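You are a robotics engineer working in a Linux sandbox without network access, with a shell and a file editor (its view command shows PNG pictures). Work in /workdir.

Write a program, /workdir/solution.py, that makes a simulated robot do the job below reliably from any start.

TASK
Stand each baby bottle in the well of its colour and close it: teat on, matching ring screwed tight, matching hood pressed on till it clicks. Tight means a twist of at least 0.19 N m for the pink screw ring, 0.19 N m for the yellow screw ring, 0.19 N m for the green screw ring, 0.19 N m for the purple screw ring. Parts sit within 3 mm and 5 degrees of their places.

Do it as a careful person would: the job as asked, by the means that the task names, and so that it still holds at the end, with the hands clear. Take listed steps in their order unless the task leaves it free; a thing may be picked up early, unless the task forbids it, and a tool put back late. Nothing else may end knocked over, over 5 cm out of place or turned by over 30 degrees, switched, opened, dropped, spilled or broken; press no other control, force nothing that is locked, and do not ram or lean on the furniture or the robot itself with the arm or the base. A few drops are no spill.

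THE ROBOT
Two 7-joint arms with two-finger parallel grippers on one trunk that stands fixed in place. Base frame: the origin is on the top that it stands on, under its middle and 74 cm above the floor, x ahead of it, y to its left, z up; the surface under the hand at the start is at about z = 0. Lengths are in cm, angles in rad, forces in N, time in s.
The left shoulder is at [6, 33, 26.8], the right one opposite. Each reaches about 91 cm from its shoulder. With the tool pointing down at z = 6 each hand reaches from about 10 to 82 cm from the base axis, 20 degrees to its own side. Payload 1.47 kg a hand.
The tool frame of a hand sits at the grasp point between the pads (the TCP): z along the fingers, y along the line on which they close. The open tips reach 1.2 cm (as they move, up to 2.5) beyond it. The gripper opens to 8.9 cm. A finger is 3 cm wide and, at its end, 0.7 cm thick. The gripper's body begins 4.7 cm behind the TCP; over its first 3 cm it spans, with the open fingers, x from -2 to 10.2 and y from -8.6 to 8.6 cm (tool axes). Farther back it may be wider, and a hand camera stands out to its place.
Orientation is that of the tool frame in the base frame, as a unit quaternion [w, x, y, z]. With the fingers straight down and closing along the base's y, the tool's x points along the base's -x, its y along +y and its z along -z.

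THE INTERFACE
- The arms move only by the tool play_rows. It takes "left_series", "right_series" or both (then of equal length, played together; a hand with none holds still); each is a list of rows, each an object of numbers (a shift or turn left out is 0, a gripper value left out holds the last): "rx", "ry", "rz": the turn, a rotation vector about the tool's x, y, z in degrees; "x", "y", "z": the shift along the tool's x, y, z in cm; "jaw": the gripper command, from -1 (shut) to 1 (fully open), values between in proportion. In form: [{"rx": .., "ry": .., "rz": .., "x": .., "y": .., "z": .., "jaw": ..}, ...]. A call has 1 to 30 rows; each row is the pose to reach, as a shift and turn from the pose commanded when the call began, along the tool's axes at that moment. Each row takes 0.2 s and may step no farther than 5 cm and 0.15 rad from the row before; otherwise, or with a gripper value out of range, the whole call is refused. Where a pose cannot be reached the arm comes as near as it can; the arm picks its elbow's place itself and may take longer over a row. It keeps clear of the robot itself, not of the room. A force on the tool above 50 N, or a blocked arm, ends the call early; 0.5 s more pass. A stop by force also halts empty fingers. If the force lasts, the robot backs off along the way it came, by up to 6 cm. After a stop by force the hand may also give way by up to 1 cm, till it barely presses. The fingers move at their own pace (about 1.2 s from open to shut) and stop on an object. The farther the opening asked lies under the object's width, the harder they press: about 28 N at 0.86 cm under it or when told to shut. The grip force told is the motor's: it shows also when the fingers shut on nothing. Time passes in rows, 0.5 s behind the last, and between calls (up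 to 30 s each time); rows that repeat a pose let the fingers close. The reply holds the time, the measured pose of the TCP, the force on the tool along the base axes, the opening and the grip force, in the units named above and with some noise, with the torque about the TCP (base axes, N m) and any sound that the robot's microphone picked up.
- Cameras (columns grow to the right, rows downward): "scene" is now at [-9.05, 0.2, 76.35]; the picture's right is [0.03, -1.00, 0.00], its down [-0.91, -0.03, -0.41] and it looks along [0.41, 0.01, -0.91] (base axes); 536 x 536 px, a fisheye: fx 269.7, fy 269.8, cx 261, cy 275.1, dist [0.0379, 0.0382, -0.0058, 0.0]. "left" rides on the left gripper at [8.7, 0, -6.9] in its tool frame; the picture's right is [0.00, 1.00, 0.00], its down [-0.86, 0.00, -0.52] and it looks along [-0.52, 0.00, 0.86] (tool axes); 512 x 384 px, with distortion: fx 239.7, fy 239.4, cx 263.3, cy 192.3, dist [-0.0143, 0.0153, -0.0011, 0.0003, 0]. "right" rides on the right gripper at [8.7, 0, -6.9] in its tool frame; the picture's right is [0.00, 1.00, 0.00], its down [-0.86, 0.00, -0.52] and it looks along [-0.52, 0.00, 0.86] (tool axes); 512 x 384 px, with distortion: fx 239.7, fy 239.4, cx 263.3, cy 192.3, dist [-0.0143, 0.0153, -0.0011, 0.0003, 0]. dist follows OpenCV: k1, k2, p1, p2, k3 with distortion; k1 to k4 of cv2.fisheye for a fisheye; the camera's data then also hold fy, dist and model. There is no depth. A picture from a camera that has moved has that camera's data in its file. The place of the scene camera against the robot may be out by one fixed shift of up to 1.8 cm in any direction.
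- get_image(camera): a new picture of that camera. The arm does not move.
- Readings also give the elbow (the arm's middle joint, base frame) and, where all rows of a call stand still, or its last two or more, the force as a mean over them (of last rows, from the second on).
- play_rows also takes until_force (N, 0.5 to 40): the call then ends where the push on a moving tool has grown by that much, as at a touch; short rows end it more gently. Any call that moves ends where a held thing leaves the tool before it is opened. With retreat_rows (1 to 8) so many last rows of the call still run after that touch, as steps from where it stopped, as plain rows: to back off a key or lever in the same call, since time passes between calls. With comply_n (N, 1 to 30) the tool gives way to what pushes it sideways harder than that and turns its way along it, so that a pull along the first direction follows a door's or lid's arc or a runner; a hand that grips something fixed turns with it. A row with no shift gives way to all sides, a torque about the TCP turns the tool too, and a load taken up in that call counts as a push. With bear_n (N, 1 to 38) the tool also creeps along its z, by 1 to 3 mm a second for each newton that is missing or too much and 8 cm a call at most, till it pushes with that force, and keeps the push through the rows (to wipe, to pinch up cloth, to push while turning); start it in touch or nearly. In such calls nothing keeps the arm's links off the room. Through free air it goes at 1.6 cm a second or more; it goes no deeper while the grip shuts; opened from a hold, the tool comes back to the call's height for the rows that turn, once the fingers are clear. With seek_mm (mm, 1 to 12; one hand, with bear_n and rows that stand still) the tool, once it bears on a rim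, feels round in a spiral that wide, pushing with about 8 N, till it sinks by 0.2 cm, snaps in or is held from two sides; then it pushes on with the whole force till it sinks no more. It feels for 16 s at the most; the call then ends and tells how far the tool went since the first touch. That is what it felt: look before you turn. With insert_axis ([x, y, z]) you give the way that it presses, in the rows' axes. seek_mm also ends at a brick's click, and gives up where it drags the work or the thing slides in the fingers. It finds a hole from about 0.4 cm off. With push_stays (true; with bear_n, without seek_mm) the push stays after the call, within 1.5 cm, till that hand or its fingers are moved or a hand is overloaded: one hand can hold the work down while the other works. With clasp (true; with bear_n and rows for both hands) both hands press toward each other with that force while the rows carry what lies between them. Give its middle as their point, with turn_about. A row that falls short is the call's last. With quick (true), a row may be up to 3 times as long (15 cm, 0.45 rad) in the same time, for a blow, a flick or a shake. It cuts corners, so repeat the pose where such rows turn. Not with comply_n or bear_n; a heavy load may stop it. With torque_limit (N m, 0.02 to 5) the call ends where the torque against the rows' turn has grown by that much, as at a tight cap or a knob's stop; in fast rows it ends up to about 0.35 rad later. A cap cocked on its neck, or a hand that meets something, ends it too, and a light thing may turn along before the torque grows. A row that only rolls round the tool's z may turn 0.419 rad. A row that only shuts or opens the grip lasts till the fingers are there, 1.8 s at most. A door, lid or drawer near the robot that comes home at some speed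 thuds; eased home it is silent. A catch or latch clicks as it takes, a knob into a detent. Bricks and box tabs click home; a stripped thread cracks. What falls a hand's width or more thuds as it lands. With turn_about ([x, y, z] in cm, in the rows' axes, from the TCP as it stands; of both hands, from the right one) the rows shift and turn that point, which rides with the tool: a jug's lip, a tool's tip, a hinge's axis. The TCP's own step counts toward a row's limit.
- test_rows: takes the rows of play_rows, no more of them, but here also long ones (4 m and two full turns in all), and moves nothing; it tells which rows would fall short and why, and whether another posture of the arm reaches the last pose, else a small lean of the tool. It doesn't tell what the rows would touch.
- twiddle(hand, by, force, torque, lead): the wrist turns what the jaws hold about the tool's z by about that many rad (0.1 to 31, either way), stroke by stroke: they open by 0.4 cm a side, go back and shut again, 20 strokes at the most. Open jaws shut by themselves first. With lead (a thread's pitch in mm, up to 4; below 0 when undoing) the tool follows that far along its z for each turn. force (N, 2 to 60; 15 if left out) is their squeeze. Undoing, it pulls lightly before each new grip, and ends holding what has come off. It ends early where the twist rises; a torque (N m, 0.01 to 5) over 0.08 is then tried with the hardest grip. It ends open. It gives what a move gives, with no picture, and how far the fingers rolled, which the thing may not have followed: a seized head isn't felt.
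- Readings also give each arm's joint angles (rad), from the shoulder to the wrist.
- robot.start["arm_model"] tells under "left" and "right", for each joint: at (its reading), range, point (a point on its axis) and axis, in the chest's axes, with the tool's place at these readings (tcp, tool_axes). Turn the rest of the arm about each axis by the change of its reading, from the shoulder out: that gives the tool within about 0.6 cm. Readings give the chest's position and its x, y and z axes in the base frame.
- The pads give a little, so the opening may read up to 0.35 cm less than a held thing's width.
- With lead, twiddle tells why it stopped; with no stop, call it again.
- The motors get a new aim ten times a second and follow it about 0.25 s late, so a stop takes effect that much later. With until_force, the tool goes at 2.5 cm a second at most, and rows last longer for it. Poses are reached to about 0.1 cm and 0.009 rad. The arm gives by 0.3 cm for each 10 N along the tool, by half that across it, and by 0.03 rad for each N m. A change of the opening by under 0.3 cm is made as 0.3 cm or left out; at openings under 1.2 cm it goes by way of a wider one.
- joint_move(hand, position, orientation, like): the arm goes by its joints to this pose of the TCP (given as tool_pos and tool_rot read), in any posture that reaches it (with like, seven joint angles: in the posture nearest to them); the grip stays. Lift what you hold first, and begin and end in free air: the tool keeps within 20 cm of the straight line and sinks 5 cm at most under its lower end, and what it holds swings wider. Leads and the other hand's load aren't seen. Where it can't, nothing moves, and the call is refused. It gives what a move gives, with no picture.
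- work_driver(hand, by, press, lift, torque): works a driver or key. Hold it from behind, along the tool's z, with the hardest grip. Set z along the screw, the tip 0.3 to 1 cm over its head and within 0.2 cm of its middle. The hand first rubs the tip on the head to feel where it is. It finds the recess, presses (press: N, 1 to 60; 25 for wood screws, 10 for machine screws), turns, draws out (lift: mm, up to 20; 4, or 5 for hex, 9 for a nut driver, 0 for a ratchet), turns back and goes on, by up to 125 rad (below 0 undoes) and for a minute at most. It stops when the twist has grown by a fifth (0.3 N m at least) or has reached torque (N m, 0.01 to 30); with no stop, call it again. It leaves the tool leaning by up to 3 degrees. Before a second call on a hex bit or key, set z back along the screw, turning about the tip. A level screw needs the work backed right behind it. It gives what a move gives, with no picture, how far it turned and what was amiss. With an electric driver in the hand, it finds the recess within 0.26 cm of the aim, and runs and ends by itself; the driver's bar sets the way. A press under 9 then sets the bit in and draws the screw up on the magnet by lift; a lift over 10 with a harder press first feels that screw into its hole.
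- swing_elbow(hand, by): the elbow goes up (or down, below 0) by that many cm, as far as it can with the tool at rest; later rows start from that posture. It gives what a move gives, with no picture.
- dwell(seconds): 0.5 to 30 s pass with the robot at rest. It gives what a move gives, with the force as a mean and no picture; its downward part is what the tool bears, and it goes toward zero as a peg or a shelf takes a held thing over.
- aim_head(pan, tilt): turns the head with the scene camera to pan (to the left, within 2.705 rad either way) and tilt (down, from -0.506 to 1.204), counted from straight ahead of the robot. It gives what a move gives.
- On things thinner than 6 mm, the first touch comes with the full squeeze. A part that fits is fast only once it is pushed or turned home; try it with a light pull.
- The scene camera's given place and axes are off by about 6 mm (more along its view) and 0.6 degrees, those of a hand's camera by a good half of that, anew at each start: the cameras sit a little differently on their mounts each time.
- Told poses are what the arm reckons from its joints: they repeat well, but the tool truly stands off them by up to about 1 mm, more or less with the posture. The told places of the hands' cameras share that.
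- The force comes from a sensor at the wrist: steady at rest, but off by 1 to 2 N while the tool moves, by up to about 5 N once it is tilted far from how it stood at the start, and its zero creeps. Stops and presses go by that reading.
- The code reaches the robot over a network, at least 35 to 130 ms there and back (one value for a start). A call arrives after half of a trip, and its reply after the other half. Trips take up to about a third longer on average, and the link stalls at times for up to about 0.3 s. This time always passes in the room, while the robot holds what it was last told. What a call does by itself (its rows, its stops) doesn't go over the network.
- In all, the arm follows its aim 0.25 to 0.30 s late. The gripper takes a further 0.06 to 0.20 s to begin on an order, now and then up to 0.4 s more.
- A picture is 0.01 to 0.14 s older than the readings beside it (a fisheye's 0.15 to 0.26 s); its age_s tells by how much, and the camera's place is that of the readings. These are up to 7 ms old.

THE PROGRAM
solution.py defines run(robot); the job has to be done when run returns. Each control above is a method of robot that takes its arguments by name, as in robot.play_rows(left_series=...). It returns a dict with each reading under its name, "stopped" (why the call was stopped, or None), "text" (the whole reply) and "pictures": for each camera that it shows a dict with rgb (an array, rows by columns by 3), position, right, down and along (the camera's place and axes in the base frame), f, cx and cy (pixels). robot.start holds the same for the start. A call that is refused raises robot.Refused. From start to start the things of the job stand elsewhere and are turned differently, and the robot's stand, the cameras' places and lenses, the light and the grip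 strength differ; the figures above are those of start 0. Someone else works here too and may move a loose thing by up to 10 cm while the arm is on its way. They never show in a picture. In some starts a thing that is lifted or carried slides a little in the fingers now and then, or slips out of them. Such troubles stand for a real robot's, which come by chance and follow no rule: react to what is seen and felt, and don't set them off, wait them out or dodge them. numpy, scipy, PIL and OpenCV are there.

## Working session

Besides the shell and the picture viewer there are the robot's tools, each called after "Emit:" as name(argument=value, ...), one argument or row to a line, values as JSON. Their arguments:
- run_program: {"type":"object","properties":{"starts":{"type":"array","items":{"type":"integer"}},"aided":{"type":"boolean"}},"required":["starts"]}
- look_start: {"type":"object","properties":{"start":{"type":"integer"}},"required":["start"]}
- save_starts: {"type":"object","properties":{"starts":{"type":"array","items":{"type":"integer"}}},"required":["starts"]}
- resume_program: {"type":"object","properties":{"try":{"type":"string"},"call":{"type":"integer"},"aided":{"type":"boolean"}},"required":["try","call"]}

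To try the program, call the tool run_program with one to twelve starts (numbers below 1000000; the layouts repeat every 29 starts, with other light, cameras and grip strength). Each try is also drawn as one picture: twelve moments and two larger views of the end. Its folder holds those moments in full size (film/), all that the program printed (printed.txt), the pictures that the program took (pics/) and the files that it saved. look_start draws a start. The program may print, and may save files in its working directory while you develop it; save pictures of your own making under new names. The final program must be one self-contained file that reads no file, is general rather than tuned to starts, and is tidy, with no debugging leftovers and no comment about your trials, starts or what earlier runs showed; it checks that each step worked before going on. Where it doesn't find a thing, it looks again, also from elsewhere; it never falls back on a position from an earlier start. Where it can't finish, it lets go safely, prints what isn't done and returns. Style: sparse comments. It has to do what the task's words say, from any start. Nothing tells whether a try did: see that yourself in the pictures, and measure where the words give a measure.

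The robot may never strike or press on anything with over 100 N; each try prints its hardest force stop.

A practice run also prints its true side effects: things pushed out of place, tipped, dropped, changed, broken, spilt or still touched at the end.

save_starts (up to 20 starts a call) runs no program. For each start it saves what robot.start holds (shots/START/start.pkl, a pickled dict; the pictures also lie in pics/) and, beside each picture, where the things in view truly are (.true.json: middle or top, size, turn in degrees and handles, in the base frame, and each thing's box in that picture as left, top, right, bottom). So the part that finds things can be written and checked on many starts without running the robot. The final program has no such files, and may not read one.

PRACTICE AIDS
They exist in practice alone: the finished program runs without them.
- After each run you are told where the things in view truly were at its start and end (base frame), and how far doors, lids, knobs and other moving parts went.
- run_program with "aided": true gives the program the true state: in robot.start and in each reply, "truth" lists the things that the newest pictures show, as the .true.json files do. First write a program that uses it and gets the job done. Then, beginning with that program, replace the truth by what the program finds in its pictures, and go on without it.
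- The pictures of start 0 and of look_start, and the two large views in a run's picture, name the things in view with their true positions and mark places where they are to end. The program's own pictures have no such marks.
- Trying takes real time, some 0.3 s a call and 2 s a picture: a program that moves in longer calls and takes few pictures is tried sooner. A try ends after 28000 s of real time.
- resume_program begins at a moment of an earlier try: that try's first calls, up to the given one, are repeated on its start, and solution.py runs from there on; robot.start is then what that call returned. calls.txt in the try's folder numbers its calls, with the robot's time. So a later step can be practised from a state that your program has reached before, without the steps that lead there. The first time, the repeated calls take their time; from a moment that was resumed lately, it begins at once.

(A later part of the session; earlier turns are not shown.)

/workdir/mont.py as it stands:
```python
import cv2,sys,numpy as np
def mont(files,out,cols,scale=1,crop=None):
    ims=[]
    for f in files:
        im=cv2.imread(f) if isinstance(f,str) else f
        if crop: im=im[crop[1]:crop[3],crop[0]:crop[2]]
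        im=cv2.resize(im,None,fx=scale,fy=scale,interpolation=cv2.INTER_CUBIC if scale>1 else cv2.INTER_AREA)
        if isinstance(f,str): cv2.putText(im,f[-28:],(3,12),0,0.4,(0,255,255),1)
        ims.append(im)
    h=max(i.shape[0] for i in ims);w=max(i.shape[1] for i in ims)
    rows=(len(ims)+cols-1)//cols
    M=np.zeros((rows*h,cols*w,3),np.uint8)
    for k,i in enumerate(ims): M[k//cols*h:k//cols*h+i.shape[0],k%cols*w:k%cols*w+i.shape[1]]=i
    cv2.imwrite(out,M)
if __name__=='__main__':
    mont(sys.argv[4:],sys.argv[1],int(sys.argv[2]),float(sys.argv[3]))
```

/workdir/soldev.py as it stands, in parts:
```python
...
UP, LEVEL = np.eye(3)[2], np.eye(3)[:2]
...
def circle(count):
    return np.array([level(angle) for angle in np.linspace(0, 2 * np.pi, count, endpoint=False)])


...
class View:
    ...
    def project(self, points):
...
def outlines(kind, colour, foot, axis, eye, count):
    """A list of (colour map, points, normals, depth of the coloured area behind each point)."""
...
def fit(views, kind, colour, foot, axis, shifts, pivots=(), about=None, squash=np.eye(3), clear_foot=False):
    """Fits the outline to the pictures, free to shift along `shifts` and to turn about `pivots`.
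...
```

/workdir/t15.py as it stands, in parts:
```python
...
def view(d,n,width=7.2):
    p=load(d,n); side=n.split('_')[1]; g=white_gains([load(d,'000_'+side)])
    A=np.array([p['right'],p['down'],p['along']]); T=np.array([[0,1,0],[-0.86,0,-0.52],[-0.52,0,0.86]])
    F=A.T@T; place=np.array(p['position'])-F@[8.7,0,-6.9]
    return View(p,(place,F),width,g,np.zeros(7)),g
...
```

View /workdir/v/a.png

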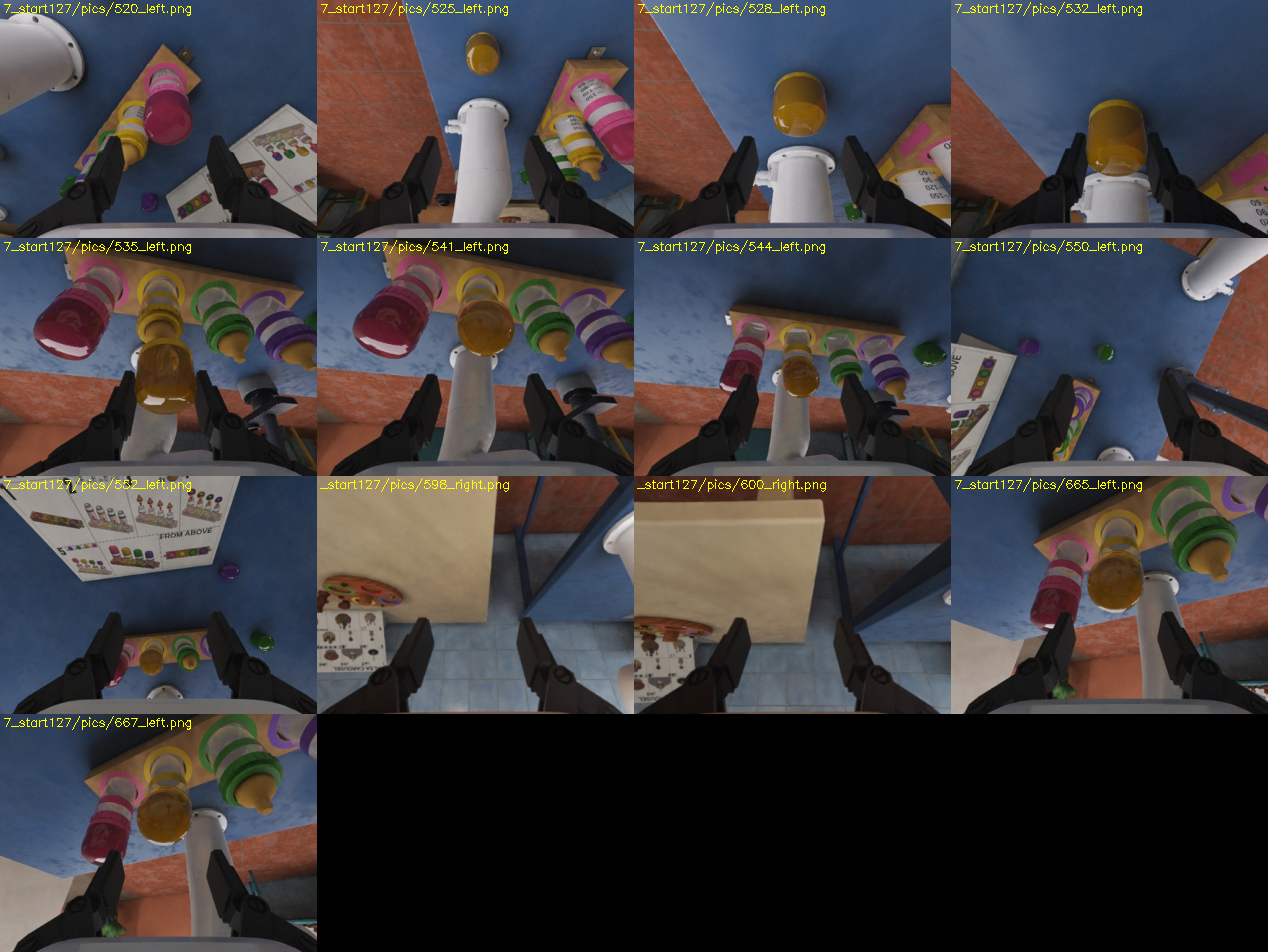

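```bash
cd /workdir && P=runs/047_start127/pics; ls $P | grep png | awk -F_ '$1>575 && $1<720' | tr '\n' ' '; python3 mont.py v/a.png 4 0.62 $P/583_left.png $P/586_right.png $P/588_right.png $P/590_right.png $P/592_right.png $P/605_right.png $P/652_left.png $P/655_left.png $P/658_left.png $P/661_left.png $P/665_left.png $P/667_left.png $P/671_left.png $P/684_left.png $P/686_left.png $P/701_left.png; sed -n 1157,1197p solution.py; sed -n 1253,1284p solution.py; sed -n 1365,1393p solution.py
```

```text
577_left.png 579_left.png 581_left.png 583_left.png 586_right.png 588_right.png 590_right.png 592_right.png 598_right.png 600_right.png 605_right.png 607_right.png 609_right.png 612_left.png 614_left.png 616_left.png 618_left.png 621_left.png 623_left.png 625_left.png 628_right.png 630_right.png 632_right.png 634_right.png 636_right.png 638_right.png 640_right.png 644_left.png 646_left.png 648_left.png 652_left.png 655_left.png 658_left.png 661_left.png 665_left.png 667_left.png 671_left.png 684_left.png 686_left.png 688_left.png 691_right.png 693_right.png 695_right.png 701_left.png 704_left.png 708_left.png 711_left.png 717_left.png         raise Setback(f"the {arm.side} camera does not show the rack clearly")

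    def missing(self):
        wanted = [(kind, None if kind == "teat" else colour) for kind in GRIPS for colour in COLOURS]
        for part in self.room.parts:
            wanted.remove((part.kind, part.colour))
        return wanted

    def find_parts(self, views, upset, least):
        spots, hits, wanted = grid(*(WHOLE_TABLE if upset else TABLE), 0.5), [], self.missing()
        spots = spots[(self.room.rack_distance(spots) > 1.5) & (robot_distance(spots, self.arms) > 1.0)]
        if self.room.card:
            spots = spots[Room(card=self.room.card).distance(spots) > 0]
        views = [view.without(*(part.shell() for part in self.room.parts)) for view in views]
        for kind, colour in dict.fromkeys(wanted):
            count = 2 + wanted.count((kind, colour))
            poses = search(views, kind, colour, spots, count=count)
            poses += search_fallen(views, kind, colour, spots, count) if upset else []
            hits += [(score, Part(kind, colour, foot, axis)) for score, foot, axis in poses if score > least]
        for score, part in sorted(hits, key=lambda hit: -hit[0]):
            apart = all(np.linalg.norm(part.spot - other.spot) > 3.8 for other in self.room.parts)
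            if apart and (part.kind, part.colour) in self.missing():
                if upset:
                    part.foot, part.axis = how_it_lies(views, part.kind, part.colour, part.foot, part.axis)
                    part.views = tuple(views)
                self.room.parts.append(part)

    def survey(self, views=()):
        """Finds out where the loose parts are, looking from more places as long as one is missing."""
        views, earlier, upset = list(views), self.room.parts, self.surveys > 0
        for rest in (2, 1, 0):
            if upset or rest < 2:
                for arm in sorted(self.arms, key=lambda arm: arm.parked is not None):
                    views += self.overview(arm, *OUTLOOKS[(self.surveys // 2 + 2 - rest) % 3])
            self.room.parts = [part for part in earlier if part.home or not part.views and
                               evidence(views, part.kind, part.colour, grid(part.foot, 0.5, 0.25)).max() > 0.05]
            self.find_parts(views, upset, 0.15 * rest)
            if not self.missing():
                break
        self.surveys += 1

    def look_from_aside(self, arm):
        """A more slanted view, from higher up and farther towards the camera's side."""
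        back, shape = arm.aim, hand_shape(arm.width) @ arm.frame.T
        for shift in (10, 6, 0):
            place = np.r_[back[:2], HOVER + 2] + shift * np.cross(UP, arm.frame[:, 1])
            poses = dense([(spot, arm.frame) for spot in (back, np.r_[back[:2], place[2]], place)], 3.0)
            if min(self.room.distance(place + shape).min(), robot_distance(place + shape, self.arms).min()) > 2:
                if arm.can_follow(poses) and arm.follow(poses):
                    break
        view = arm.look()
        arm.move(np.r_[back[:2], arm.aim[2]])
        return view

    def follow_part(self, arm, part):
        """Looks at the part and its neighbours; True if they are all still about as they were."""
        view, still = arm.look(), True
        for other in self.room.parts:
            if other is not part and not other.home and not other.views and np.linalg.norm(other.spot - part.spot) < 24:
                score, _ = match(view, other.kind, other.colour, grid(other.foot, 0.6, 0.3))
                pose = self.locate(view, other, 12.0) if score.max() < 0.4 else None
                if pose and np.linalg.norm(pose[0] - other.foot) > 1.5:
                    (other.foot, other.axis), still = pose, False
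        pose = self.find_again(view, part)
        if not pose and not part.views:
            pose = self.find_again(self.look_from_aside(arm), part)
        if not pose:
            arm.dead_ends.append((arm.place, arm.frame))
            self.room.parts.remove(part)
            raise Setback(f"the {part} is not where it was")
        spot, axis = part.spot, part.axis
        part.foot, part.axis = pose
        return still and np.linalg.norm(part.spot - spot) < 1.0 and part.axis @ axis > 0.97
    def pick(self, part, colour=None):
        """Takes the part; False if no stance will do."""
        grip, bound_for = GRIPS[part.kind], [self.room.wells[colour]] if colour else []
        for _ in range(4):
            stance = self.enter_any([stance for _, stance in self.choices(part, colour)], grip.opening, bound_for)
            if stance is None:
                return False
            arm, offset, axis = stance.arm, stance.place - part.waist, part.axis
            for height in (part.shell()[:, 2].max() - stance.place[2] + 4.0, 0.0):
                if not self.follow_part(arm, part):
                    break
                spin = turn(UP * np.cross(axis, part.axis)[2])
                place = part.waist + spin @ offset
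                arm.settle(np.r_[place[:2], arm.aim[2]], spin @ stance.frame)
                if arm.lower(place + UP * height, 6):
                    break
            else:
                arm.set_jaws(grip.closing)
                self.grasp = Grasp(arm, part, (part.foot - arm.place) @ arm.frame * [1, 0, 1],
                                   unit(part.axis @ arm.frame * [1, 0, 1]))
                if self.grasp.holds:
                    self.inspect(arm.look(), resting=True)
                    self.room.parts.remove(part)
                    return True
                self.grasp = None
                arm.set_jaws(grip.opening)
            arm.rise(HOVER)
        raise Setback(f"the {part} could not be picked up")
```

View /workdir/v/a.png

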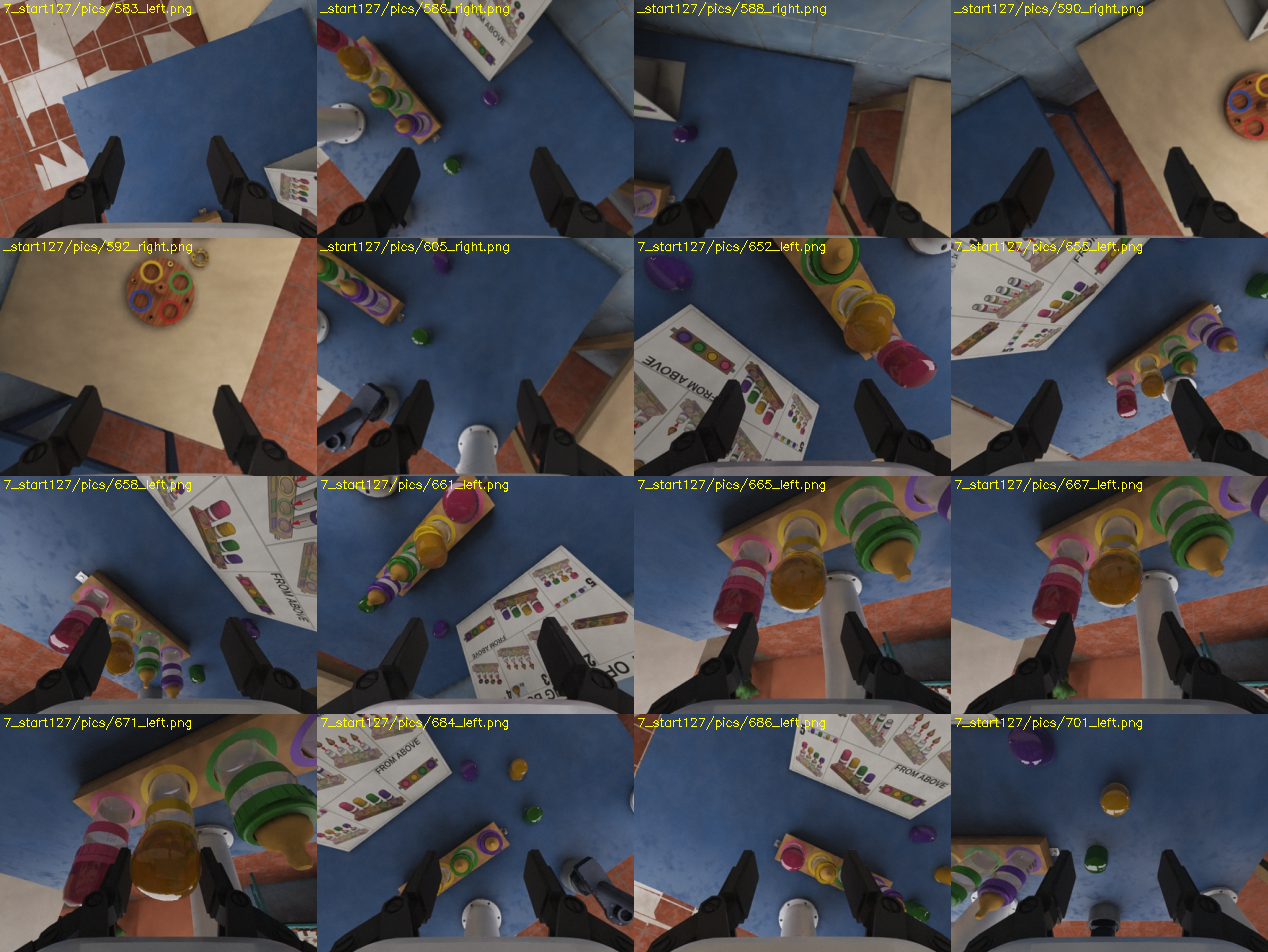

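```bash
cd /workdir && cat t15.py | head -40; cat mk.sh; sed -n 119,480p solution.py
```

```text
import cv2,numpy as np,json,soldev as S
from soldev import *
S.debug=lambda *a:None
def load(d,n):
    j=json.load(open(d+n+'.json')); j['rgb']=cv2.imread(d+n+'.png')[...,::-1].copy(); return j
def view(d,n,width=7.2):
    p=load(d,n); side=n.split('_')[1]; g=white_gains([load(d,'000_'+side)])
    A=np.array([p['right'],p['down'],p['along']]); T=np.array([[0,1,0],[-0.86,0,-0.52],[-0.52,0,0.86]])
    F=A.T@T; place=np.array(p['position'])-F@[8.7,0,-6.9]
    return View(p,(place,F),width,g,np.zeros(7)),g
if __name__=='__main__':
  d='runs/045_start5005/pics/'
  out=[]
  for n in ['132_right','137_right','141_right','164_left','185_right','187_right']:
    v,g=view(d,n)
    hits=search([v],'bottle','purple',grid(np.array([17.9,-14.5,0]),1.5,0.25))
    sc=match(v,'bottle','purple',grid(np.array([17.9,-14.5,0]),1.5,0.25))[0].max()
    r=refit([v],'bottle','purple',hits[0][1] if hits else np.array([17.9,-14.5,0]),UP)
    print(n,g,hits,round(sc,2),r)
    c=np.int32(v.project(np.array([17.9,-14.5,8.0])))
    im=np.clip(v.picture['rgb']*g,0,255).astype(np.float32); hsv=cv2.cvtColor(cv2.GaussianBlur(im,(0,0),0.6),cv2.COLOR_RGB2HSV)
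    sl=np.s_[max(c[1]-45,0):c[1]+35,c[0]-45:c[0]+45]
    m=(hsv[sl][...,2]<90)&(hsv[sl][...,0]>240)
    print('   band hsv',np.percentile(hsv[sl][m],[20,50,80],axis=0).round(2).tolist())
    row=[im[sl][...,::-1].astype(np.uint8)]+[cv2.cvtColor(v.maps[k][sl],cv2.COLOR_GRAY2BGR) for k in ('purple','pink')]
    out.append(cv2.resize(np.vstack(row),(225,600),interpolation=cv2.INTER_NEAREST))
  cv2.imwrite('v/q.png',np.hstack(out))
#!/bin/bash
cd /workdir; cat src/[1-9]_*.py $1 src/dev.py > solution.py; python3 -c "import solution"
# ---------------------------------------------------------------- pictures

class View:
    """A hand camera's picture as colour maps; they read NaN where the scene is hidden."""

    def __init__(self, picture, tool, width, gains, mount):
        self.picture, self.tool, self.width = picture, tool, width
        u, _, v = np.linalg.svd(np.array([picture["right"], picture["down"], picture["along"]], float))
        self.told_axes = u @ v
        self.set_mount(mount)
        hue, sat, val = cv2.split(cv2.cvtColor(
            cv2.GaussianBlur(picture["rgb"].astype(np.float32) * np.float32(gains), (0, 0), 0.6), cv2.COLOR_RGB2HSV))
        hue = np.where(hue < 12, hue + 360, hue)
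        # Table, greys and amber lie on one line of tints; the other colours are told by their distance from it.
        aside = np.abs(sat * np.sin(np.radians(hue - TABLE_HUE)))
        vivid, distinct = ramp(sat, 0.13, 0.3) * ramp(sat * val, 5, 12), ramp(aside, 0.06, 0.2) * ramp(aside * val, 2, 6)
        maps = {name: (vivid if name in ("amber", "yellow", "table") else distinct)
                * ramp(hue, low - 5, low + 5) * ramp(hue, high + 5, high - 5) for name, (low, high) in HUES.items()}
        maps["pale"] = ramp(sat, 0.38, 0.22) * ramp(val, 35, 60)
        maps["dark"] = ramp(val / (cv2.dilate(val, np.ones((21, 21))) + 1), 0.72, 0.52) * (1 - maps["table"])
        self.maps = {name: np.uint8(255 * values + 0.5) for name, values in maps.items()}
        self.mask_hand()

    def set_mount(self, mount):
        """mount: the camera's shift, turn and zoom against what it is told to be."""
        self.eye = np.array(self.picture["position"], float) + mount[:3] @ self.told_axes
        self.axes = turn(mount[3:6]) @ self.told_axes
        self.focal = np.array([self.picture["f"], self.picture["fy"]]) * (1 + mount[6])

    def mask_hand(self):
        self.hidden = np.zeros(self.picture["rgb"].shape[:2], np.uint8)
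        self.hidden[int(0.9 * len(self.hidden)):] = 255
        position, axes = self.tool
        self.hidden = self.without(*(position + finger @ axes.T for finger in finger_shapes(self.width))).hidden

    def without(self, *shapes):
        """The same view with these convex shapes hidden too."""
        view = copy(self)
        view.hidden = self.hidden.copy()
        for shape in shapes:
            cv2.fillConvexPoly(view.hidden, cv2.convexHull(np.int32(np.clip(self.project(shape), -2000, 2000))), 255)
        return view

    def lenient(self, colour):
        """The same view with all that is dark counted as this colour, for a bottle's band in the shade."""
        view = copy(self)
        view.maps = {**self.maps, tone(colour): np.maximum(self.maps[tone(colour)], self.maps["dark"])}
        return view

    def project(self, points):
        local = (points - self.eye) @ self.axes.T
        x, y = np.moveaxis(local[..., :2] / np.maximum(local[..., 2:], 0.5), -1, 0)
        k1, k2, p1, p2, k3 = self.picture["dist"]
        r2 = np.minimum(x * x + y * y, 4)
        gain = 1 + r2 * (k1 + r2 * (k2 + r2 * k3))
        bent = np.stack([x * gain + 2 * p1 * x * y + p2 * (r2 + 2 * x * x),
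                         y * gain + 2 * p2 * x * y + p1 * (r2 + 2 * y * y)], -1)
        return bent * self.focal + [self.picture["cx"], self.picture["cy"]]

    def sample(self, colour, points):
        pixels = np.float32(np.nan_to_num(self.project(points), nan=-9.0)).reshape(-1, 2)
        rows = np.resize(pixels, (len(pixels) // 1024 + 1, 1024, 2))
        values, hidden = (cv2.remap(image, rows, None, cv2.INTER_LINEAR, borderValue=255)
                          for image in (self.maps[colour], self.hidden))
        return np.where(hidden, np.nan, values / 255).ravel()[:len(pixels)].reshape(points.shape[:-1])

    def amount(self, colour, places, probes):
        """How much of the colour shows at the probes round each place."""
        return sum(np.nan_to_num(self.sample(colour, places + probe)) for probe in probes)


def tone(colour):
    """The colour map that shows a part; teats and yellow parts share one."""
    return "amber" if colour in (None, "yellow") else colour


def white_gains(pictures):
    """Gains that give the table top its own tint."""
    pixels = np.concatenate([p["rgb"][:240:4, ::4].reshape(-1, 3) for p in pictures]).astype(np.float32)
    hue, sat, _ = cv2.cvtColor(pixels[None], cv2.COLOR_RGB2HSV)[0].T
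    table = pixels[(hue > 195) & (hue < 240) & (sat > 0.25)]
    if len(table) < 500:
        return np.ones(3)
    return np.clip(TABLE_TINT / np.median(table / table[:, 1:2], axis=0), 0.8, 1.25)


# ---------------------------------------------------------------- outlines
# Each outline is a set of edge points with outward normals square to the line of sight, for many poses at once.

def silhouette(profile, foot, axis, eye, count):
    radius, height = profile.T
    sight = unit(foot + axis * height.mean() - eye)
    side = unit(np.cross(sight, axis + [1e-4, 2e-4, 0]))
    angles = np.linspace(0, 2 * np.pi, count, endpoint=False)[:, None]
    normals = ways = np.cos(angles) * side + np.sin(angles) * np.cross(sight, side)
    for _ in range(3):
        along = dot(normals, axis)
        radial = normals - along * axis
        corner = np.argmax(np.linalg.norm(radial, axis=-1, keepdims=True) * radius + along * height, axis=-1)
        points = foot + axis * height[corner, None] + unit(radial) * radius[corner, None]
        normals = unit(ways - sight * dot(ways, points - eye) / dot(sight, points - eye))
    return points, normals


def near_side(radius, foot, axis, eye, shares):
    """Directions round a cylinder; shares of -1 and 1 are the ends of the side that the eye sees."""
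    towards = eye - foot - axis * dot(eye - foot, axis)
    distance = np.linalg.norm(towards, axis=-1, keepdims=True)
    angles = np.arccos(radius / np.where(distance > 1.3 * radius, distance, np.nan)) * np.array(shares)[:, None]
    return np.cos(angles) * unit(towards) + np.sin(angles) * np.cross(axis, unit(towards))


def circle_edge(radius, height, radial, outward, foot, axis, eye):
    """Points of a circle, their normals, and how far a step along `outward` is foreshortened."""
    points = foot + axis * height + radial * radius
    normals = unit(np.cross(np.cross(axis, radial), points - eye))
    scale = dot(normals, outward)
    return points, normals * np.sign(scale), np.abs(scale)


def outlines(kind, colour, foot, axis, eye, count):
    """A list of (colour map, points, normals, depth of the coloured area behind each point)."""
    foot, axis = foot[:, None], np.broadcast_to(axis, foot.shape)[:, None]
    if kind == "well":
        radial = circle(count)
        edges = [circle_edge(r, 0, radial, sign * radial, foot, axis, eye) for r, sign in zip(RIM, (-1, 1))]
        points, normals, scale = (np.concatenate(e, 1) for e in zip(*edges))
        return [(colour, points, normals, scale * (RIM[1] - RIM[0]))]
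    points, normals = silhouette(PROFILES[kind], foot, axis, eye, count)
    if kind != "bottle":
        return [(tone(colour), points, normals, 0 * points[..., :1] + 1.0)]
    radial = near_side(BAND_RADIUS, foot, axis, eye, np.linspace(-0.8, 0.8, count // 2))
    edges = [circle_edge(BAND_RADIUS, h, radial, sign * axis, foot, axis, eye) for h, sign in zip(BAND, (-1, 1))]
    ends = near_side(BAND_RADIUS, foot, axis, eye, np.repeat([-1, 1], count // 8))
    heights = np.tile(np.linspace(BAND[0] + 0.4, BAND[1] - 0.4, count // 8), 2)[:, None]
    edges.append((foot + axis * heights + ends * BAND_RADIUS, ends, 0 * ends[..., :1] + 0.3))
    band = [np.concatenate(e, 1) for e in zip(*edges)]
    return [(tone(colour), band[0], band[1], band[2] * (BAND[1] - BAND[0])),
            ("pale", points, normals, 0 * points[..., :1] + 1.0)]


def match(view, kind, colour, feet, axes=UP, slack=0.45):
    """For each pose, how well its outline shows (0 to 1) and which share of it is in view."""
    scores, shares = [], []
    for name, points, normals, depth in outlines(kind, colour, feet, axes, view.eye, 16):
        inside = view.sample(name, points - normals * np.minimum(slack, depth / 2))
        edge = inside * (1 - view.sample(name, points + normals * slack))
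        seen = np.isfinite(edge).sum(1)
        scores.append(np.nansum(edge, 1) / np.maximum(seen, 1))
        shares.append(seen / edge.shape[1])
    if kind == "well":
        return scores[0], shares[0]
    sight = feet + axes * PROFILES[kind][-1, 1] - view.eye
    slant = np.linalg.norm(np.cross(unit(sight), axes), axis=1)
    if kind == "bottle":
        band, body = scores
        clear = ramp(slant * view.focal[0] * (BAND[1] - BAND[0]) / np.linalg.norm(sight, axis=1), 3, 6)
        return clear * band * (0.6 + 0.6 * body) + (1 - clear) * (0.65 * body + 0.35 * band), shares[1]
    middle = np.nan_to_num(view.sample(name, feet + axes * (1.0 if kind == "ring" else 2.0)), nan=0.5)
    wrong = middle * ramp(slant, 0.85, 0.7) if kind == "ring" else 1 - middle
    return scores[0] * (1 - 0.4 * wrong), shares[0]


def evidence(views, kind, colour, feet, axes=UP, slack=0.45):
    """Support over several views; a view in which the thing is hidden counts only a little against it."""
    total = np.zeros(len(feet))
    for view in views:
        score, share = match(view, kind, colour, feet, axes, slack)
        total += np.maximum(score - 0.45, -0.12) * ramp(share, 0.35, 0.8)
    return total


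def grid(centre, half, step):
    """Points on a level rectangle."""
    x, y = (np.arange(-h, h + step / 2, step) for h in np.broadcast_to(half, 2))
    return centre + np.stack(np.meshgrid(x, y, [0.0]), -1).reshape(-1, 3)


def best_poses(views, kind, colour, feet, axes, count):
    """The best few well separated poses, as (evidence, foot, axis)."""
    total = np.concatenate([evidence(views, kind, colour, feet[i:i + 4000], axes[i:i + 4000])
                            for i in range(0, len(feet), 4000)] + [[]])
    found = []
    while len(found) < count and len(total) and total.max() > 0:
        best = total.argmax()
        found.append((total[best], feet[best], axes[best]))
        total[np.linalg.norm(feet - feet[best], axis=1) < 3.5] = 0
    return found


def search(views, kind, colour, feet, count=1):
    """Where among these places the thing stands upright."""
    name = colour if kind == "well" else tone(colour)
    height, spread, least = {"well": (0, 3.3, 2.5), "bottle": (np.mean(BAND), 2.6, 0.25)}.get(kind, (1.0, 1.8, 2))
    feet = feet[np.max([view.amount(name, feet, UP * height + spread * circle(6)) for view in views], 0) > least]
    return best_poses(views, kind, colour, feet, np.broadcast_to(UP, feet.shape), count)


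def search_askew(views, kind, colour, waists, axes, count):
    """The best poses with the part's waist at one of these points and its axis one of these."""
    probes, least = np.r_[circle(6), 2 * circle(9)], 0.8 if kind == "bottle" else 3
    waists = waists[sum(view.amount(tone(colour), waists, probes) > least for view in views) >= 2]
    feet = (waists[:, None] - axes * WAIST[kind]).reshape(-1, 3)
    return best_poses(views, kind, colour, feet, np.tile(axes, (len(waists), 1)), count)


def search_fallen(views, kind, colour, spots, count):
    """Where the part lies on its side or its head, with its waist over one of these spots."""
    found = []
    for degrees, height in FALLEN[kind]:
        axes = tilted(degrees, 24)
        found += search_askew(views, kind, colour, spots + UP * (height + WAIST[kind] * axes[0, 2]), axes, count)
    return found


def edge_offsets(view, name, points, normals, depth, span):
    """How far along each normal the colour really ends, and how clear that edge is."""
    steps = np.linspace(-1, 1, 17) * span
    gap = np.minimum(0.2, depth[:, None] / 2)
    line = points[:, None] + normals[:, None] * steps[:, None]
    drop = view.sample(name, line - normals[:, None] * gap) - view.sample(name, line + normals[:, None] * gap)
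    drop = np.nan_to_num(drop)
    best = np.argmax(drop - 0.15 * np.abs(steps) / span, 1)
    clarity = drop[np.arange(len(drop)), best]
    near = np.abs(steps - steps[best, None]) <= 2 * gap[..., 0]
    weights = np.maximum(drop - 0.5 * clarity[:, None], 0) * near + 1e-9
    return (weights * steps).sum(1) / weights.sum(1), ramp(clarity, 0.25, 0.7)


def fit(views, kind, colour, foot, axis, shifts, pivots=(), about=None, squash=np.eye(3), clear_foot=False):
    """Fits the outline to the pictures, free to shift along `shifts` and to turn about `pivots`.

    Each of these is as long as the error that may be expected. `squash` deforms a soft part about its foot.
    A bottle is fitted by its band and, with `clear_foot`, by its foot too.
    Returns the foot, the axis and the share of the outline in view that lies on an edge.
    """
    shifts, pivots = np.reshape(shifts, (-1, 3)), np.reshape(pivots, (-1, 3))
    about, unsquash = foot if about is None else about, np.linalg.inv(squash)
    moved = np.zeros(len(shifts) + len(pivots) + 1)
    for span in (0.7, 0.5, 0.35, 0.25, 0.25):
        rows = []
        edges = [(view, *edge) for view in views
                 for edge in outlines(kind, colour, foot[None], axis, foot + unsquash @ (view.eye - foot), 64)]
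        for view, name, points, normals, depth in edges:
            points, normals = foot + (points[0] - foot) @ squash, unit(normals[0] @ unsquash)
            seen = np.isfinite(view.sample(name, points + span * normals))
            if name == "pale":
                seen &= clear_foot & ((points - foot) @ axis < 1)
            points, normals = points[seen], normals[seen]
            offsets, weights = edge_offsets(view, name, points, normals, depth[0, seen], span)
            blur = np.linalg.norm(points - view.eye, axis=1) * 0.5 / view.focal[0]
            rows.append(np.c_[normals @ shifts.T, np.cross(points - about, normals) @ pivots.T, blur,
                              offsets - blur * moved[-1], weights])
        rows = np.concatenate(rows)
        slopes, offsets, weights = rows[:, :-2], rows[:, -2], rows[:, -1]
        step = np.zeros(len(moved))
        for tolerance in (span, span / 2, span / 4):
            trust = 100 * weights / (1 + ((offsets - slopes @ step) / tolerance) ** 2) ** 2
            step = np.linalg.solve(slopes.T * trust @ slopes + np.eye(len(step)), slopes.T * trust @ offsets - moved)
        moved += step
        shift, spin = step[:len(shifts)] @ shifts, turn(step[len(shifts):-1] @ pivots)
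        foot, axis, about = about + shift + spin @ (foot - about), spin @ axis, about + shift
    on_edge = (weights > 0.3) & (np.abs(offsets - slopes @ step) < 0.12)
    return foot, axis, on_edge.sum() / max(len(rows), 24)


def refit(views, kind, colour, foot, axis):
    """Fits a part that rests on the table, whichever way it lies."""
    lying = abs(axis[2]) < 0.9
    return fit(views, kind, colour, foot, axis, LEVEL, 0.3 * UP * lying, foot + axis * WAIST[kind], clear_foot=lying)


def search_perched(views, kind, colour, seat, other_seats):
    """The foot and axis of a part that has come down at or near its seat or one of the others, or None."""
    half, low, high, steepest = (6.0, -3.0, 3.0, 90) if kind == "bottle" else (2.4, -0.6, 4.2, 60)
    waists = np.concatenate([grid(place + UP * (WAIST[kind] + rise), half, 0.6)
                             for place in [seat, *other_seats] for rise in np.arange(low, high + 0.1, 0.6)])
    axes = np.concatenate([tilted(degrees, 6 + degrees // 8) for degrees in range(0, steepest + 1, 15)])
    fits = [fit(views, kind, colour, foot, axis, 0.5 * np.eye(3), 0.15 * np.eye(3), foot + axis * WAIST[kind])
            for _, foot, axis in search_askew(views, kind, colour, waists, axes, 2)]
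    foot, axis, quality = fit(views, kind, colour, seat, UP, 0.1 * LEVEL)
    foot, axis, quality = max(fits + [(foot, axis, quality + 0.08)], key=lambda result: result[2])
    return (foot, axis) if quality > 0.5 else None


def likeness(views, kind, colour, foot, axis):
    """How closely a fitted pose matches, near views counting most; which way up a ring lies shows by its hole."""
    scores, weights = [], []
    for view in views:
        (score,), (share,) = match(view, kind, colour, foot[None], axis, 0.2)
        if kind == "ring" and abs(axis[2]) > 0.9:
            inner, outer = (view.sample(tone(colour), foot + axis * 1.7 + circle(16) * radius) for radius in (1.2, 1.85))
            score += np.nan_to_num(outer - inner).mean()
        scores.append(np.nan_to_num(score))
        weights.append(ramp(share, 0.5, 0.9) / np.linalg.norm(view.eye - foot) + 1e-9)
    return np.average(scores, weights=weights)


def how_it_lies(views, kind, colour, foot, axis):
    """The foot and axis that suit the views best, of all ways in which the part could rest about there."""
    half, standing, lying = PROFILES[kind][-1, 1] / 2, [], [(np.inf, foot, axis)]
    spots = grid((foot + axis * half) * [1, 1, 0], 1.5, 0.5)
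    for degrees, height in [(0, 0.0)] + FALLEN[kind]:
        for way in tilted(degrees, 12):
            feet = spots + UP * height - way * [1, 1, 0] * half
            poses = best_poses(views, kind, colour, feet, np.broadcast_to(way, feet.shape), 1)
            (lying if degrees % 180 else standing).extend(poses)
    starts = standing + sorted(lying, key=lambda pose: -pose[0])[:6]
    poses = [refit(views, kind, colour, *start[1:])[:2] for start in starts]
    return max(poses, key=lambda pose: likeness(views, kind, colour, *pose))


def calibrate(views, wells):
    """The camera's mount and the wells' places that explain several views of the rack."""
    middle, along = line_through(wells.values())
    order = sorted(wells, key=lambda colour: wells[colour] @ along)

    def layout(pose):
        return {colour: np.r_[pose[:2], RACK_TOP] + level(pose[2]) * WELL_PITCH * (i - 1.5)
                for i, colour in enumerate(order)}

    def misfit(values):
        places = layout(values[7:])
        for view in views:
            view.set_mount(values[:7])
        errors = [(view.project(places[colour]) - pixel) * weight for view, colour, pixel, weight in sightings]
        return np.concatenate(errors + [values[:7] / [0.5, 0.5, 0.5, 0.01, 0.01, 0.01, 0.005]])

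    values = np.r_[np.zeros(7), middle[:2], np.arctan2(along[1], along[0])]
    for half in (2.0, 0.5):
        sightings = []
        for view in views:
            view.set_mount(values[:7])
            view.mask_hand()
            for colour, place in layout(values[7:]).items():
                for _, start, _ in search([view], "well", colour, grid(place, half, 0.25)):
                    found, _, quality = fit([view], "well", colour, start, UP, LEVEL)
                    if quality > 0.5 and match(view, "well", colour, found[None])[1][0] > 0.7:
                        sightings.append((view, colour, view.project(found), 2.5 * quality))
        if len(sightings) < 6:
            return None
        values = least_squares(misfit, values, loss="soft_l1", f_scale=2.0, x_scale="jac").x
    error = np.median(np.abs(misfit(values)[:-7]))
    return (values[:7], layout(values[7:])) if error < 2.0 else None


def find_card(views):
    """The folded leaflet that stands behind the parts: its middle and the way it faces, or None."""
    sides = np.linspace(0.04, 0.5, 6)[:, None] * [CARD[0] / 2, 0, CARD[2]]
    front = np.linspace(-0.47, 0.47, 14)[:, None] * [0, CARD[1], 0]
    points = np.r_[front, sides + [0, CARD[1] / 2, 0], sides - [0, CARD[1] / 2, 0]] - [CARD[0] / 2, 0, 0]
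    inward = np.repeat([unit(np.array([CARD[0] / 2, 0, CARD[2]])) * 2, [0, -1, 0], [0, 1, 0]], [14, 6, 6], 0)
    outward = np.repeat([[-1.2, 0, 0], [0, 1, 0], [0, -1, 0]], [14, 6, 6], 0)
    feet, best = grid(np.array([58.0, 0, 0]), (14, 55), 1.0)[:, None], (0.8, None)
    for yaw in np.radians(np.arange(-30, 31, 3)):
        inner, outer = (feet + (points + step) @ turn(UP * yaw).T for step in (inward, outward))
        total = sum(np.nansum(view.sample("pale", inner) * view.sample("table", outer), 1) for view in views) / 26
        if total.max() > best[0]:
            best = (total.max(), (feet[total.argmax(), 0], yaw))
    return best[1]
```

```bash
cd /workdir && cat src/[1-9]_*.py src/dev.py > soldev.py && cat > t19.py <<'E'
from t15 import *
d='runs/047_start127/pics/'
out=[]
for n in ['541_left','544_left','652_left','655_left','658_left','661_left','665_left']:
    v,g=view(d,n)
    f,a,q=fit([v],'hood','yellow',np.array([25.1,34.4,12.55]),UP,0.4*LEVEL,0.1*LEVEL)
    f2,a2,q2=fit([v],'hood','pink',np.array([25.1,43.3,12.55]),UP,0.4*LEVEL,0.1*LEVEL)
    print(n,f.round(2),a.round(2),round(q,2),'pink',round(q2,2))
    c=np.int32(v.project(np.array([25.1,34.4,14.5])))
    im=np.clip(v.picture['rgb']*g,0,255).astype(np.uint8)[...,::-1].copy()
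    m=cv2.cvtColor(np.where(v.hidden,100,v.maps['amber']).astype(np.uint8),cv2.COLOR_GRAY2BGR)
    for p in v.project(outlines('hood','yellow',f[None],a,v.eye,64)[0][1][0]): cv2.circle(m,tuple(np.int32(p).tolist()),0,(0,0,255),-1)
    pad=lambda x:cv2.copyMakeBorder(x,80,80,80,80,0)[c[1]:c[1]+160,c[0]:c[0]+160]
    out.append(cv2.resize(np.vstack([pad(im),pad(m)]),(200,400),interpolation=cv2.INTER_AREA))
cv2.imwrite('v/q.png',np.hstack(out))
E
python3 t19.py; grep -n "^GRIPS" -A8 solution.py; sed -n 1428,1440p solution.py; sed -n 1340,1347p solution.py; cat src/dev.py
```

```text
541_left [25.14 34.61 12.55] [0.   0.11 0.99] 0.16 pink 0.56
544_left [26.95 34.42 12.55] [0.21 0.02 0.98] 0.66 pink 0.32
652_left [25.05 33.49 12.55] [ 0.05 -0.07  1.  ] 0.33 pink 0.58
655_left [25.92 33.81 12.55] [-0.   -0.14  0.99] 0.37 pink 0.64
658_left [26.76 34.81 12.55] [ 0.33 -0.12  0.93] 0.94 pink 0.56
661_left [24.96 35.09 12.55] [0.12 0.01 0.99] 0.31 pink 0.95
665_left [25.44 34.97 12.55] [-0.01  0.    1.  ] 0.16 pink 0.69
816:GRIPS = {
817-    "bottle": Grip(7.0, 7.2, 0.0, (4.7, 5.7), 6.0, 4.4, WELL_FLOOR, 0.8, 2.0, 9.0, (0, 8, -8, 16, -16, 22, 28, 35)),
818-    "teat": Grip(0.9, 5.8, 2.4, (2.45, 3.8), 14.0, 13.1, 11.9, 0.13, 0.2, 2.5, LEANS),
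819-    "ring": Grip(0.3, 7.0, 0.0, (5.1, 5.9), 17.5, 17.0, 11.85, 0.3, 0.2, 4.0, LEANS),
820-    "hood": Grip(1.9, 7.0, 0.0, (4.4, 5.9), 17.5, 17.0, 13.0, 0.3, 0.3, 4.0, LEANS),
821-}
822-LAID = ("bottle", "teat")  # these only have to be set in place
823-HOVER = 21.0
824-
        return False

    def release(self, foot=None, home=None):
        """Lets go; without a foot the part has to be looked for again."""
        arm, part = self.grasp.arm, self.grasp.part
        if foot is not None:
            part.foot, part.axis, part.home, part.views = foot, UP, home, ()
            self.room.parts.append(part)
        self.grasp = None
        arm.set_jaws(GRIPS[part.kind].opening)
        arm.rise(HOVER + 2)

    def free_spots(self, near):
    # ------------------------------------------------------------ picking up and setting down

    def stack(self, colour):
        return [part for part in self.room.parts if part.home == colour]

    def seat(self, arm, kind, colour):
        return np.r_[(arm.wells[colour] + self.play[colour])[:2], GRIPS[kind].rests_at]



# ---- development harness
import pickle as _pickle, traceback as _tb, time as _time
_T=[_time.time(), _time.process_time()]
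_LOG = []
_NOTES = []
np.set_printoptions(precision=2, suppress=True, linewidth=220)
def _fmt(x):
    if isinstance(x, (float, np.floating)): return f"{x:.2f}"
    if isinstance(x, (tuple, list)): return "(" + ", ".join(map(_fmt, x)) + ")"
    return str(x)
def debug(*a):
    _NOTES.append(f"[{len(_LOG)}] " + " ".join(map(_fmt, a)))
    open("live.txt", "a").write(_NOTES[-1] + "\n")
class _Spy:
    def __init__(s, robot):
        s._r = robot; s.Refused = robot.Refused; s.start = {k: v for k, v in robot.start.items() if k != "truth"}
        s._log("start", {}, robot.start); _LOG.clear(); s.first = {k: v for k, v in robot.start.items()}
    def _log(s, name, args, r):
        e = {k: v for k, v in r.items() if k not in ("pictures", "arm_model")}
        e["pictures"] = {c: {k: v for k, v in p.items() if k != "rgb"} for c, p in (r.get("pictures") or {}).items()}
        e['wall'] = (_T[2] - _T[0], _time.time() - _T[2], _T[3] - _T[1]) if len(_T) > 2 else (0, 0, 0)
        _T[:] = [_time.time(), _time.process_time()]
        _LOG.append((name, args, e))
    def __getattr__(s, name):
        def f(**k):
            _T[2:] = [_time.time(), _time.process_time()]
            try: r = getattr(s._r, name)(**k)
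            except s.Refused as e:
                _LOG.append((name, k, {"refused": str(e)})); raise
            s._log(name, k, r)
            return {a: b for a, b in r.items() if a != "truth"}
        return f
_run = run
def run(robot):
    spy = _Spy(robot)
    try: _run(spy)
    except Exception:
        _NOTES.append(_tb.format_exc()); print(_tb.format_exc()[-400:])
    finally:
        _pickle.dump((spy.first, _LOG), open("log.pkl", "wb")); open("notes.txt", "w").write("\n".join(_NOTES) + "\n")
```

View /workdir/v/q.png

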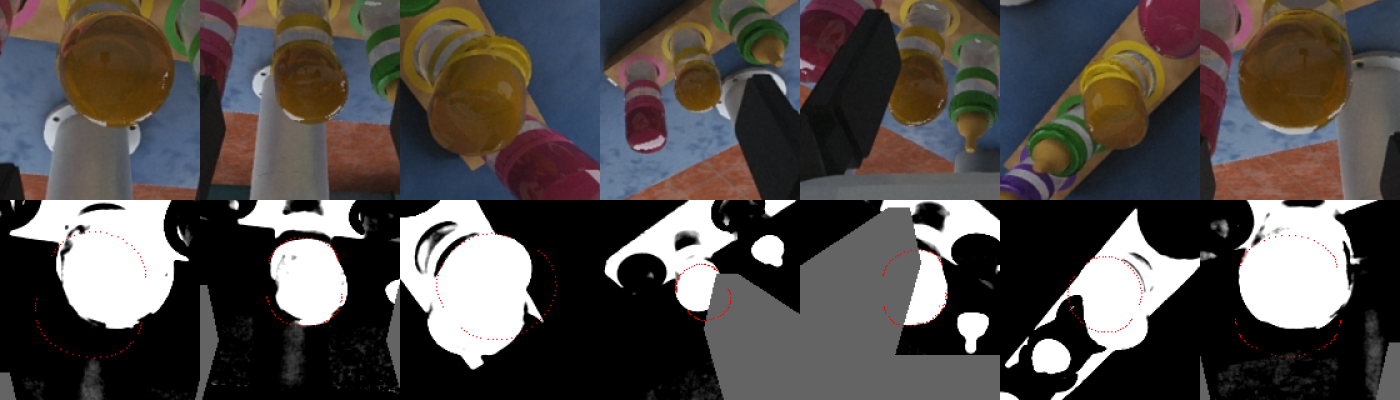

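```bash
cd /workdir && cmp solution.py final_046.py; P=runs/047_start134/pics; awk '{printf "%s:%s:%s ", $1,$2,substr($4,1,5)}' runs/047_start134/calls.txt | tr ' ' '\n' | sed -n 95,230p | tr '\n' ' '; echo; ls $P | grep png | awk -F_ '$1>100 && $1<270' | tr '\n' ' '
```

```text
95:154.3:play_ 96:156.2:play_ 97:156.3:get_i 98:156.5:test_ 99:159.5:play_ 100:159.5:get_i 101:160.3:play_ 102:164.5:play_ 103:165.9:play_ 104:167.4:play_ 105:167.5:get_i 106:169.1:play_ 107:171.9:joint 108:172.0:test_ 109:173.4:play_ 110:173.4:get_i 111:174.3:play_ 112:177.8:play_ 113:177.9:get_i 114:178.7:play_ 115:182.0:play_ 116:184.1:play_ 117:184.2:get_i 118:184.4:test_ 119:188.6:play_ 120:188.6:get_i 121:189.5:play_ 122:193.6:play_ 123:195.0:play_ 124:196.5:play_ 125:196.6:get_i 126:198.4:play_ 127:200.7:joint 128:200.8:test_ 129:202.2:play_ 130:202.2:get_i 131:203.1:play_ 132:208.9:play_ 133:208.9:get_i 134:209.1:test_ 135:211.6:play_ 136:211.6:get_i 137:213.0:play_ 138:214.5:play_ 139:215.7:play_ 140:217.6:joint 141:217.7:get_i 142:219.8:joint 143:219.8:get_i 144:221.8:joint 145:221.8:get_i 146:224.1:joint 147:230.2:joint 148:230.4:get_i 149:232.4:joint 150:232.4:get_i 151:234.6:joint 152:234.6:get_i 153:242.3:joint 154:245.1:joint 155:245.2:test_ 156:246.5:play_ 157:246.6:get_i 158:247.4:play_ 159:253.2:play_ 160:253.3:get_i 161:254.1:play_ 162:256.7:play_ 163:258.9:play_ 164:259.0:get_i 165:259.1:test_ 166:262.1:play_ 167:262.2:get_i 168:263.0:play_ 169:265.1:play_ 170:266.6:play_ 171:267.8:play_ 172:267.9:get_i 173:269.7:play_ 174:271.8:joint 175:271.9:test_ 176:273.4:play_ 177:273.5:get_i 178:274.6:play_ 179:280.4:play_ 180:280.4:get_i 181:281.6:play_ 182:284.1:play_ 183:286.6:play_ 184:286.7:get_i 185:286.8:test_ 186:290.0:play_ 187:290.1:get_i 188:290.9:play_ 189:292.8:play_ 190:294.4:play_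 191:295.6:play_ 192:295.7:get_i 193:297.6:play_ 194:299.2:joint 195:299.2:test_ 196:300.6:play_ 197:300.7:get_i 198:301.5:play_ 199:307.3:play_ 200:307.4:get_i 201:308.2:play_ 202:310.8:play_ 203:313.1:play_ 204:313.1:get_i 205:313.2:test_ 206:315.8:play_ 207:315.9:get_i 208:316.7:play_ 209:318.5:play_ 210:320.1:play_ 211:321.3:play_ 212:321.4:get_i 213:323.0:play_ 214:325.7:joint 215:325.8:test_ 216:327.1:play_ 217:327.2:get_i 218:333.0:play_ 219:333.1:get_i 220:333.9:play_ 221:336.5:play_ 222:338.8:play_ 223:338.8:get_i 224:339.0:test_ 225:341.4:play_ 226:341.4:get_i 227:342.2:play_ 228:344.3:play_ 229:345.9:play_ 230:347.2:play_ 
103_left.png 110_left.png 113_left.png 118_left.png 121_left.png 127_left.png 133_left.png 136_left.png 141_left.png 144_left.png 150_left.png 155_left.png 159_left.png 162_left.png 167_left.png 169_left.png 172_left.png 175_right.png 177_right.png 180_right.png 185_left.png 189_left.png 193_left.png 197_left.png 202_left.png 207_left.png 211_left.png 215_left.png 218_left.png 224_left.png 229_left.png 232_left.png 237_left.png 240_left.png 245_left.png 250_left.png 253_left.png 257_left.png 260_left.png 265_left.png 
```

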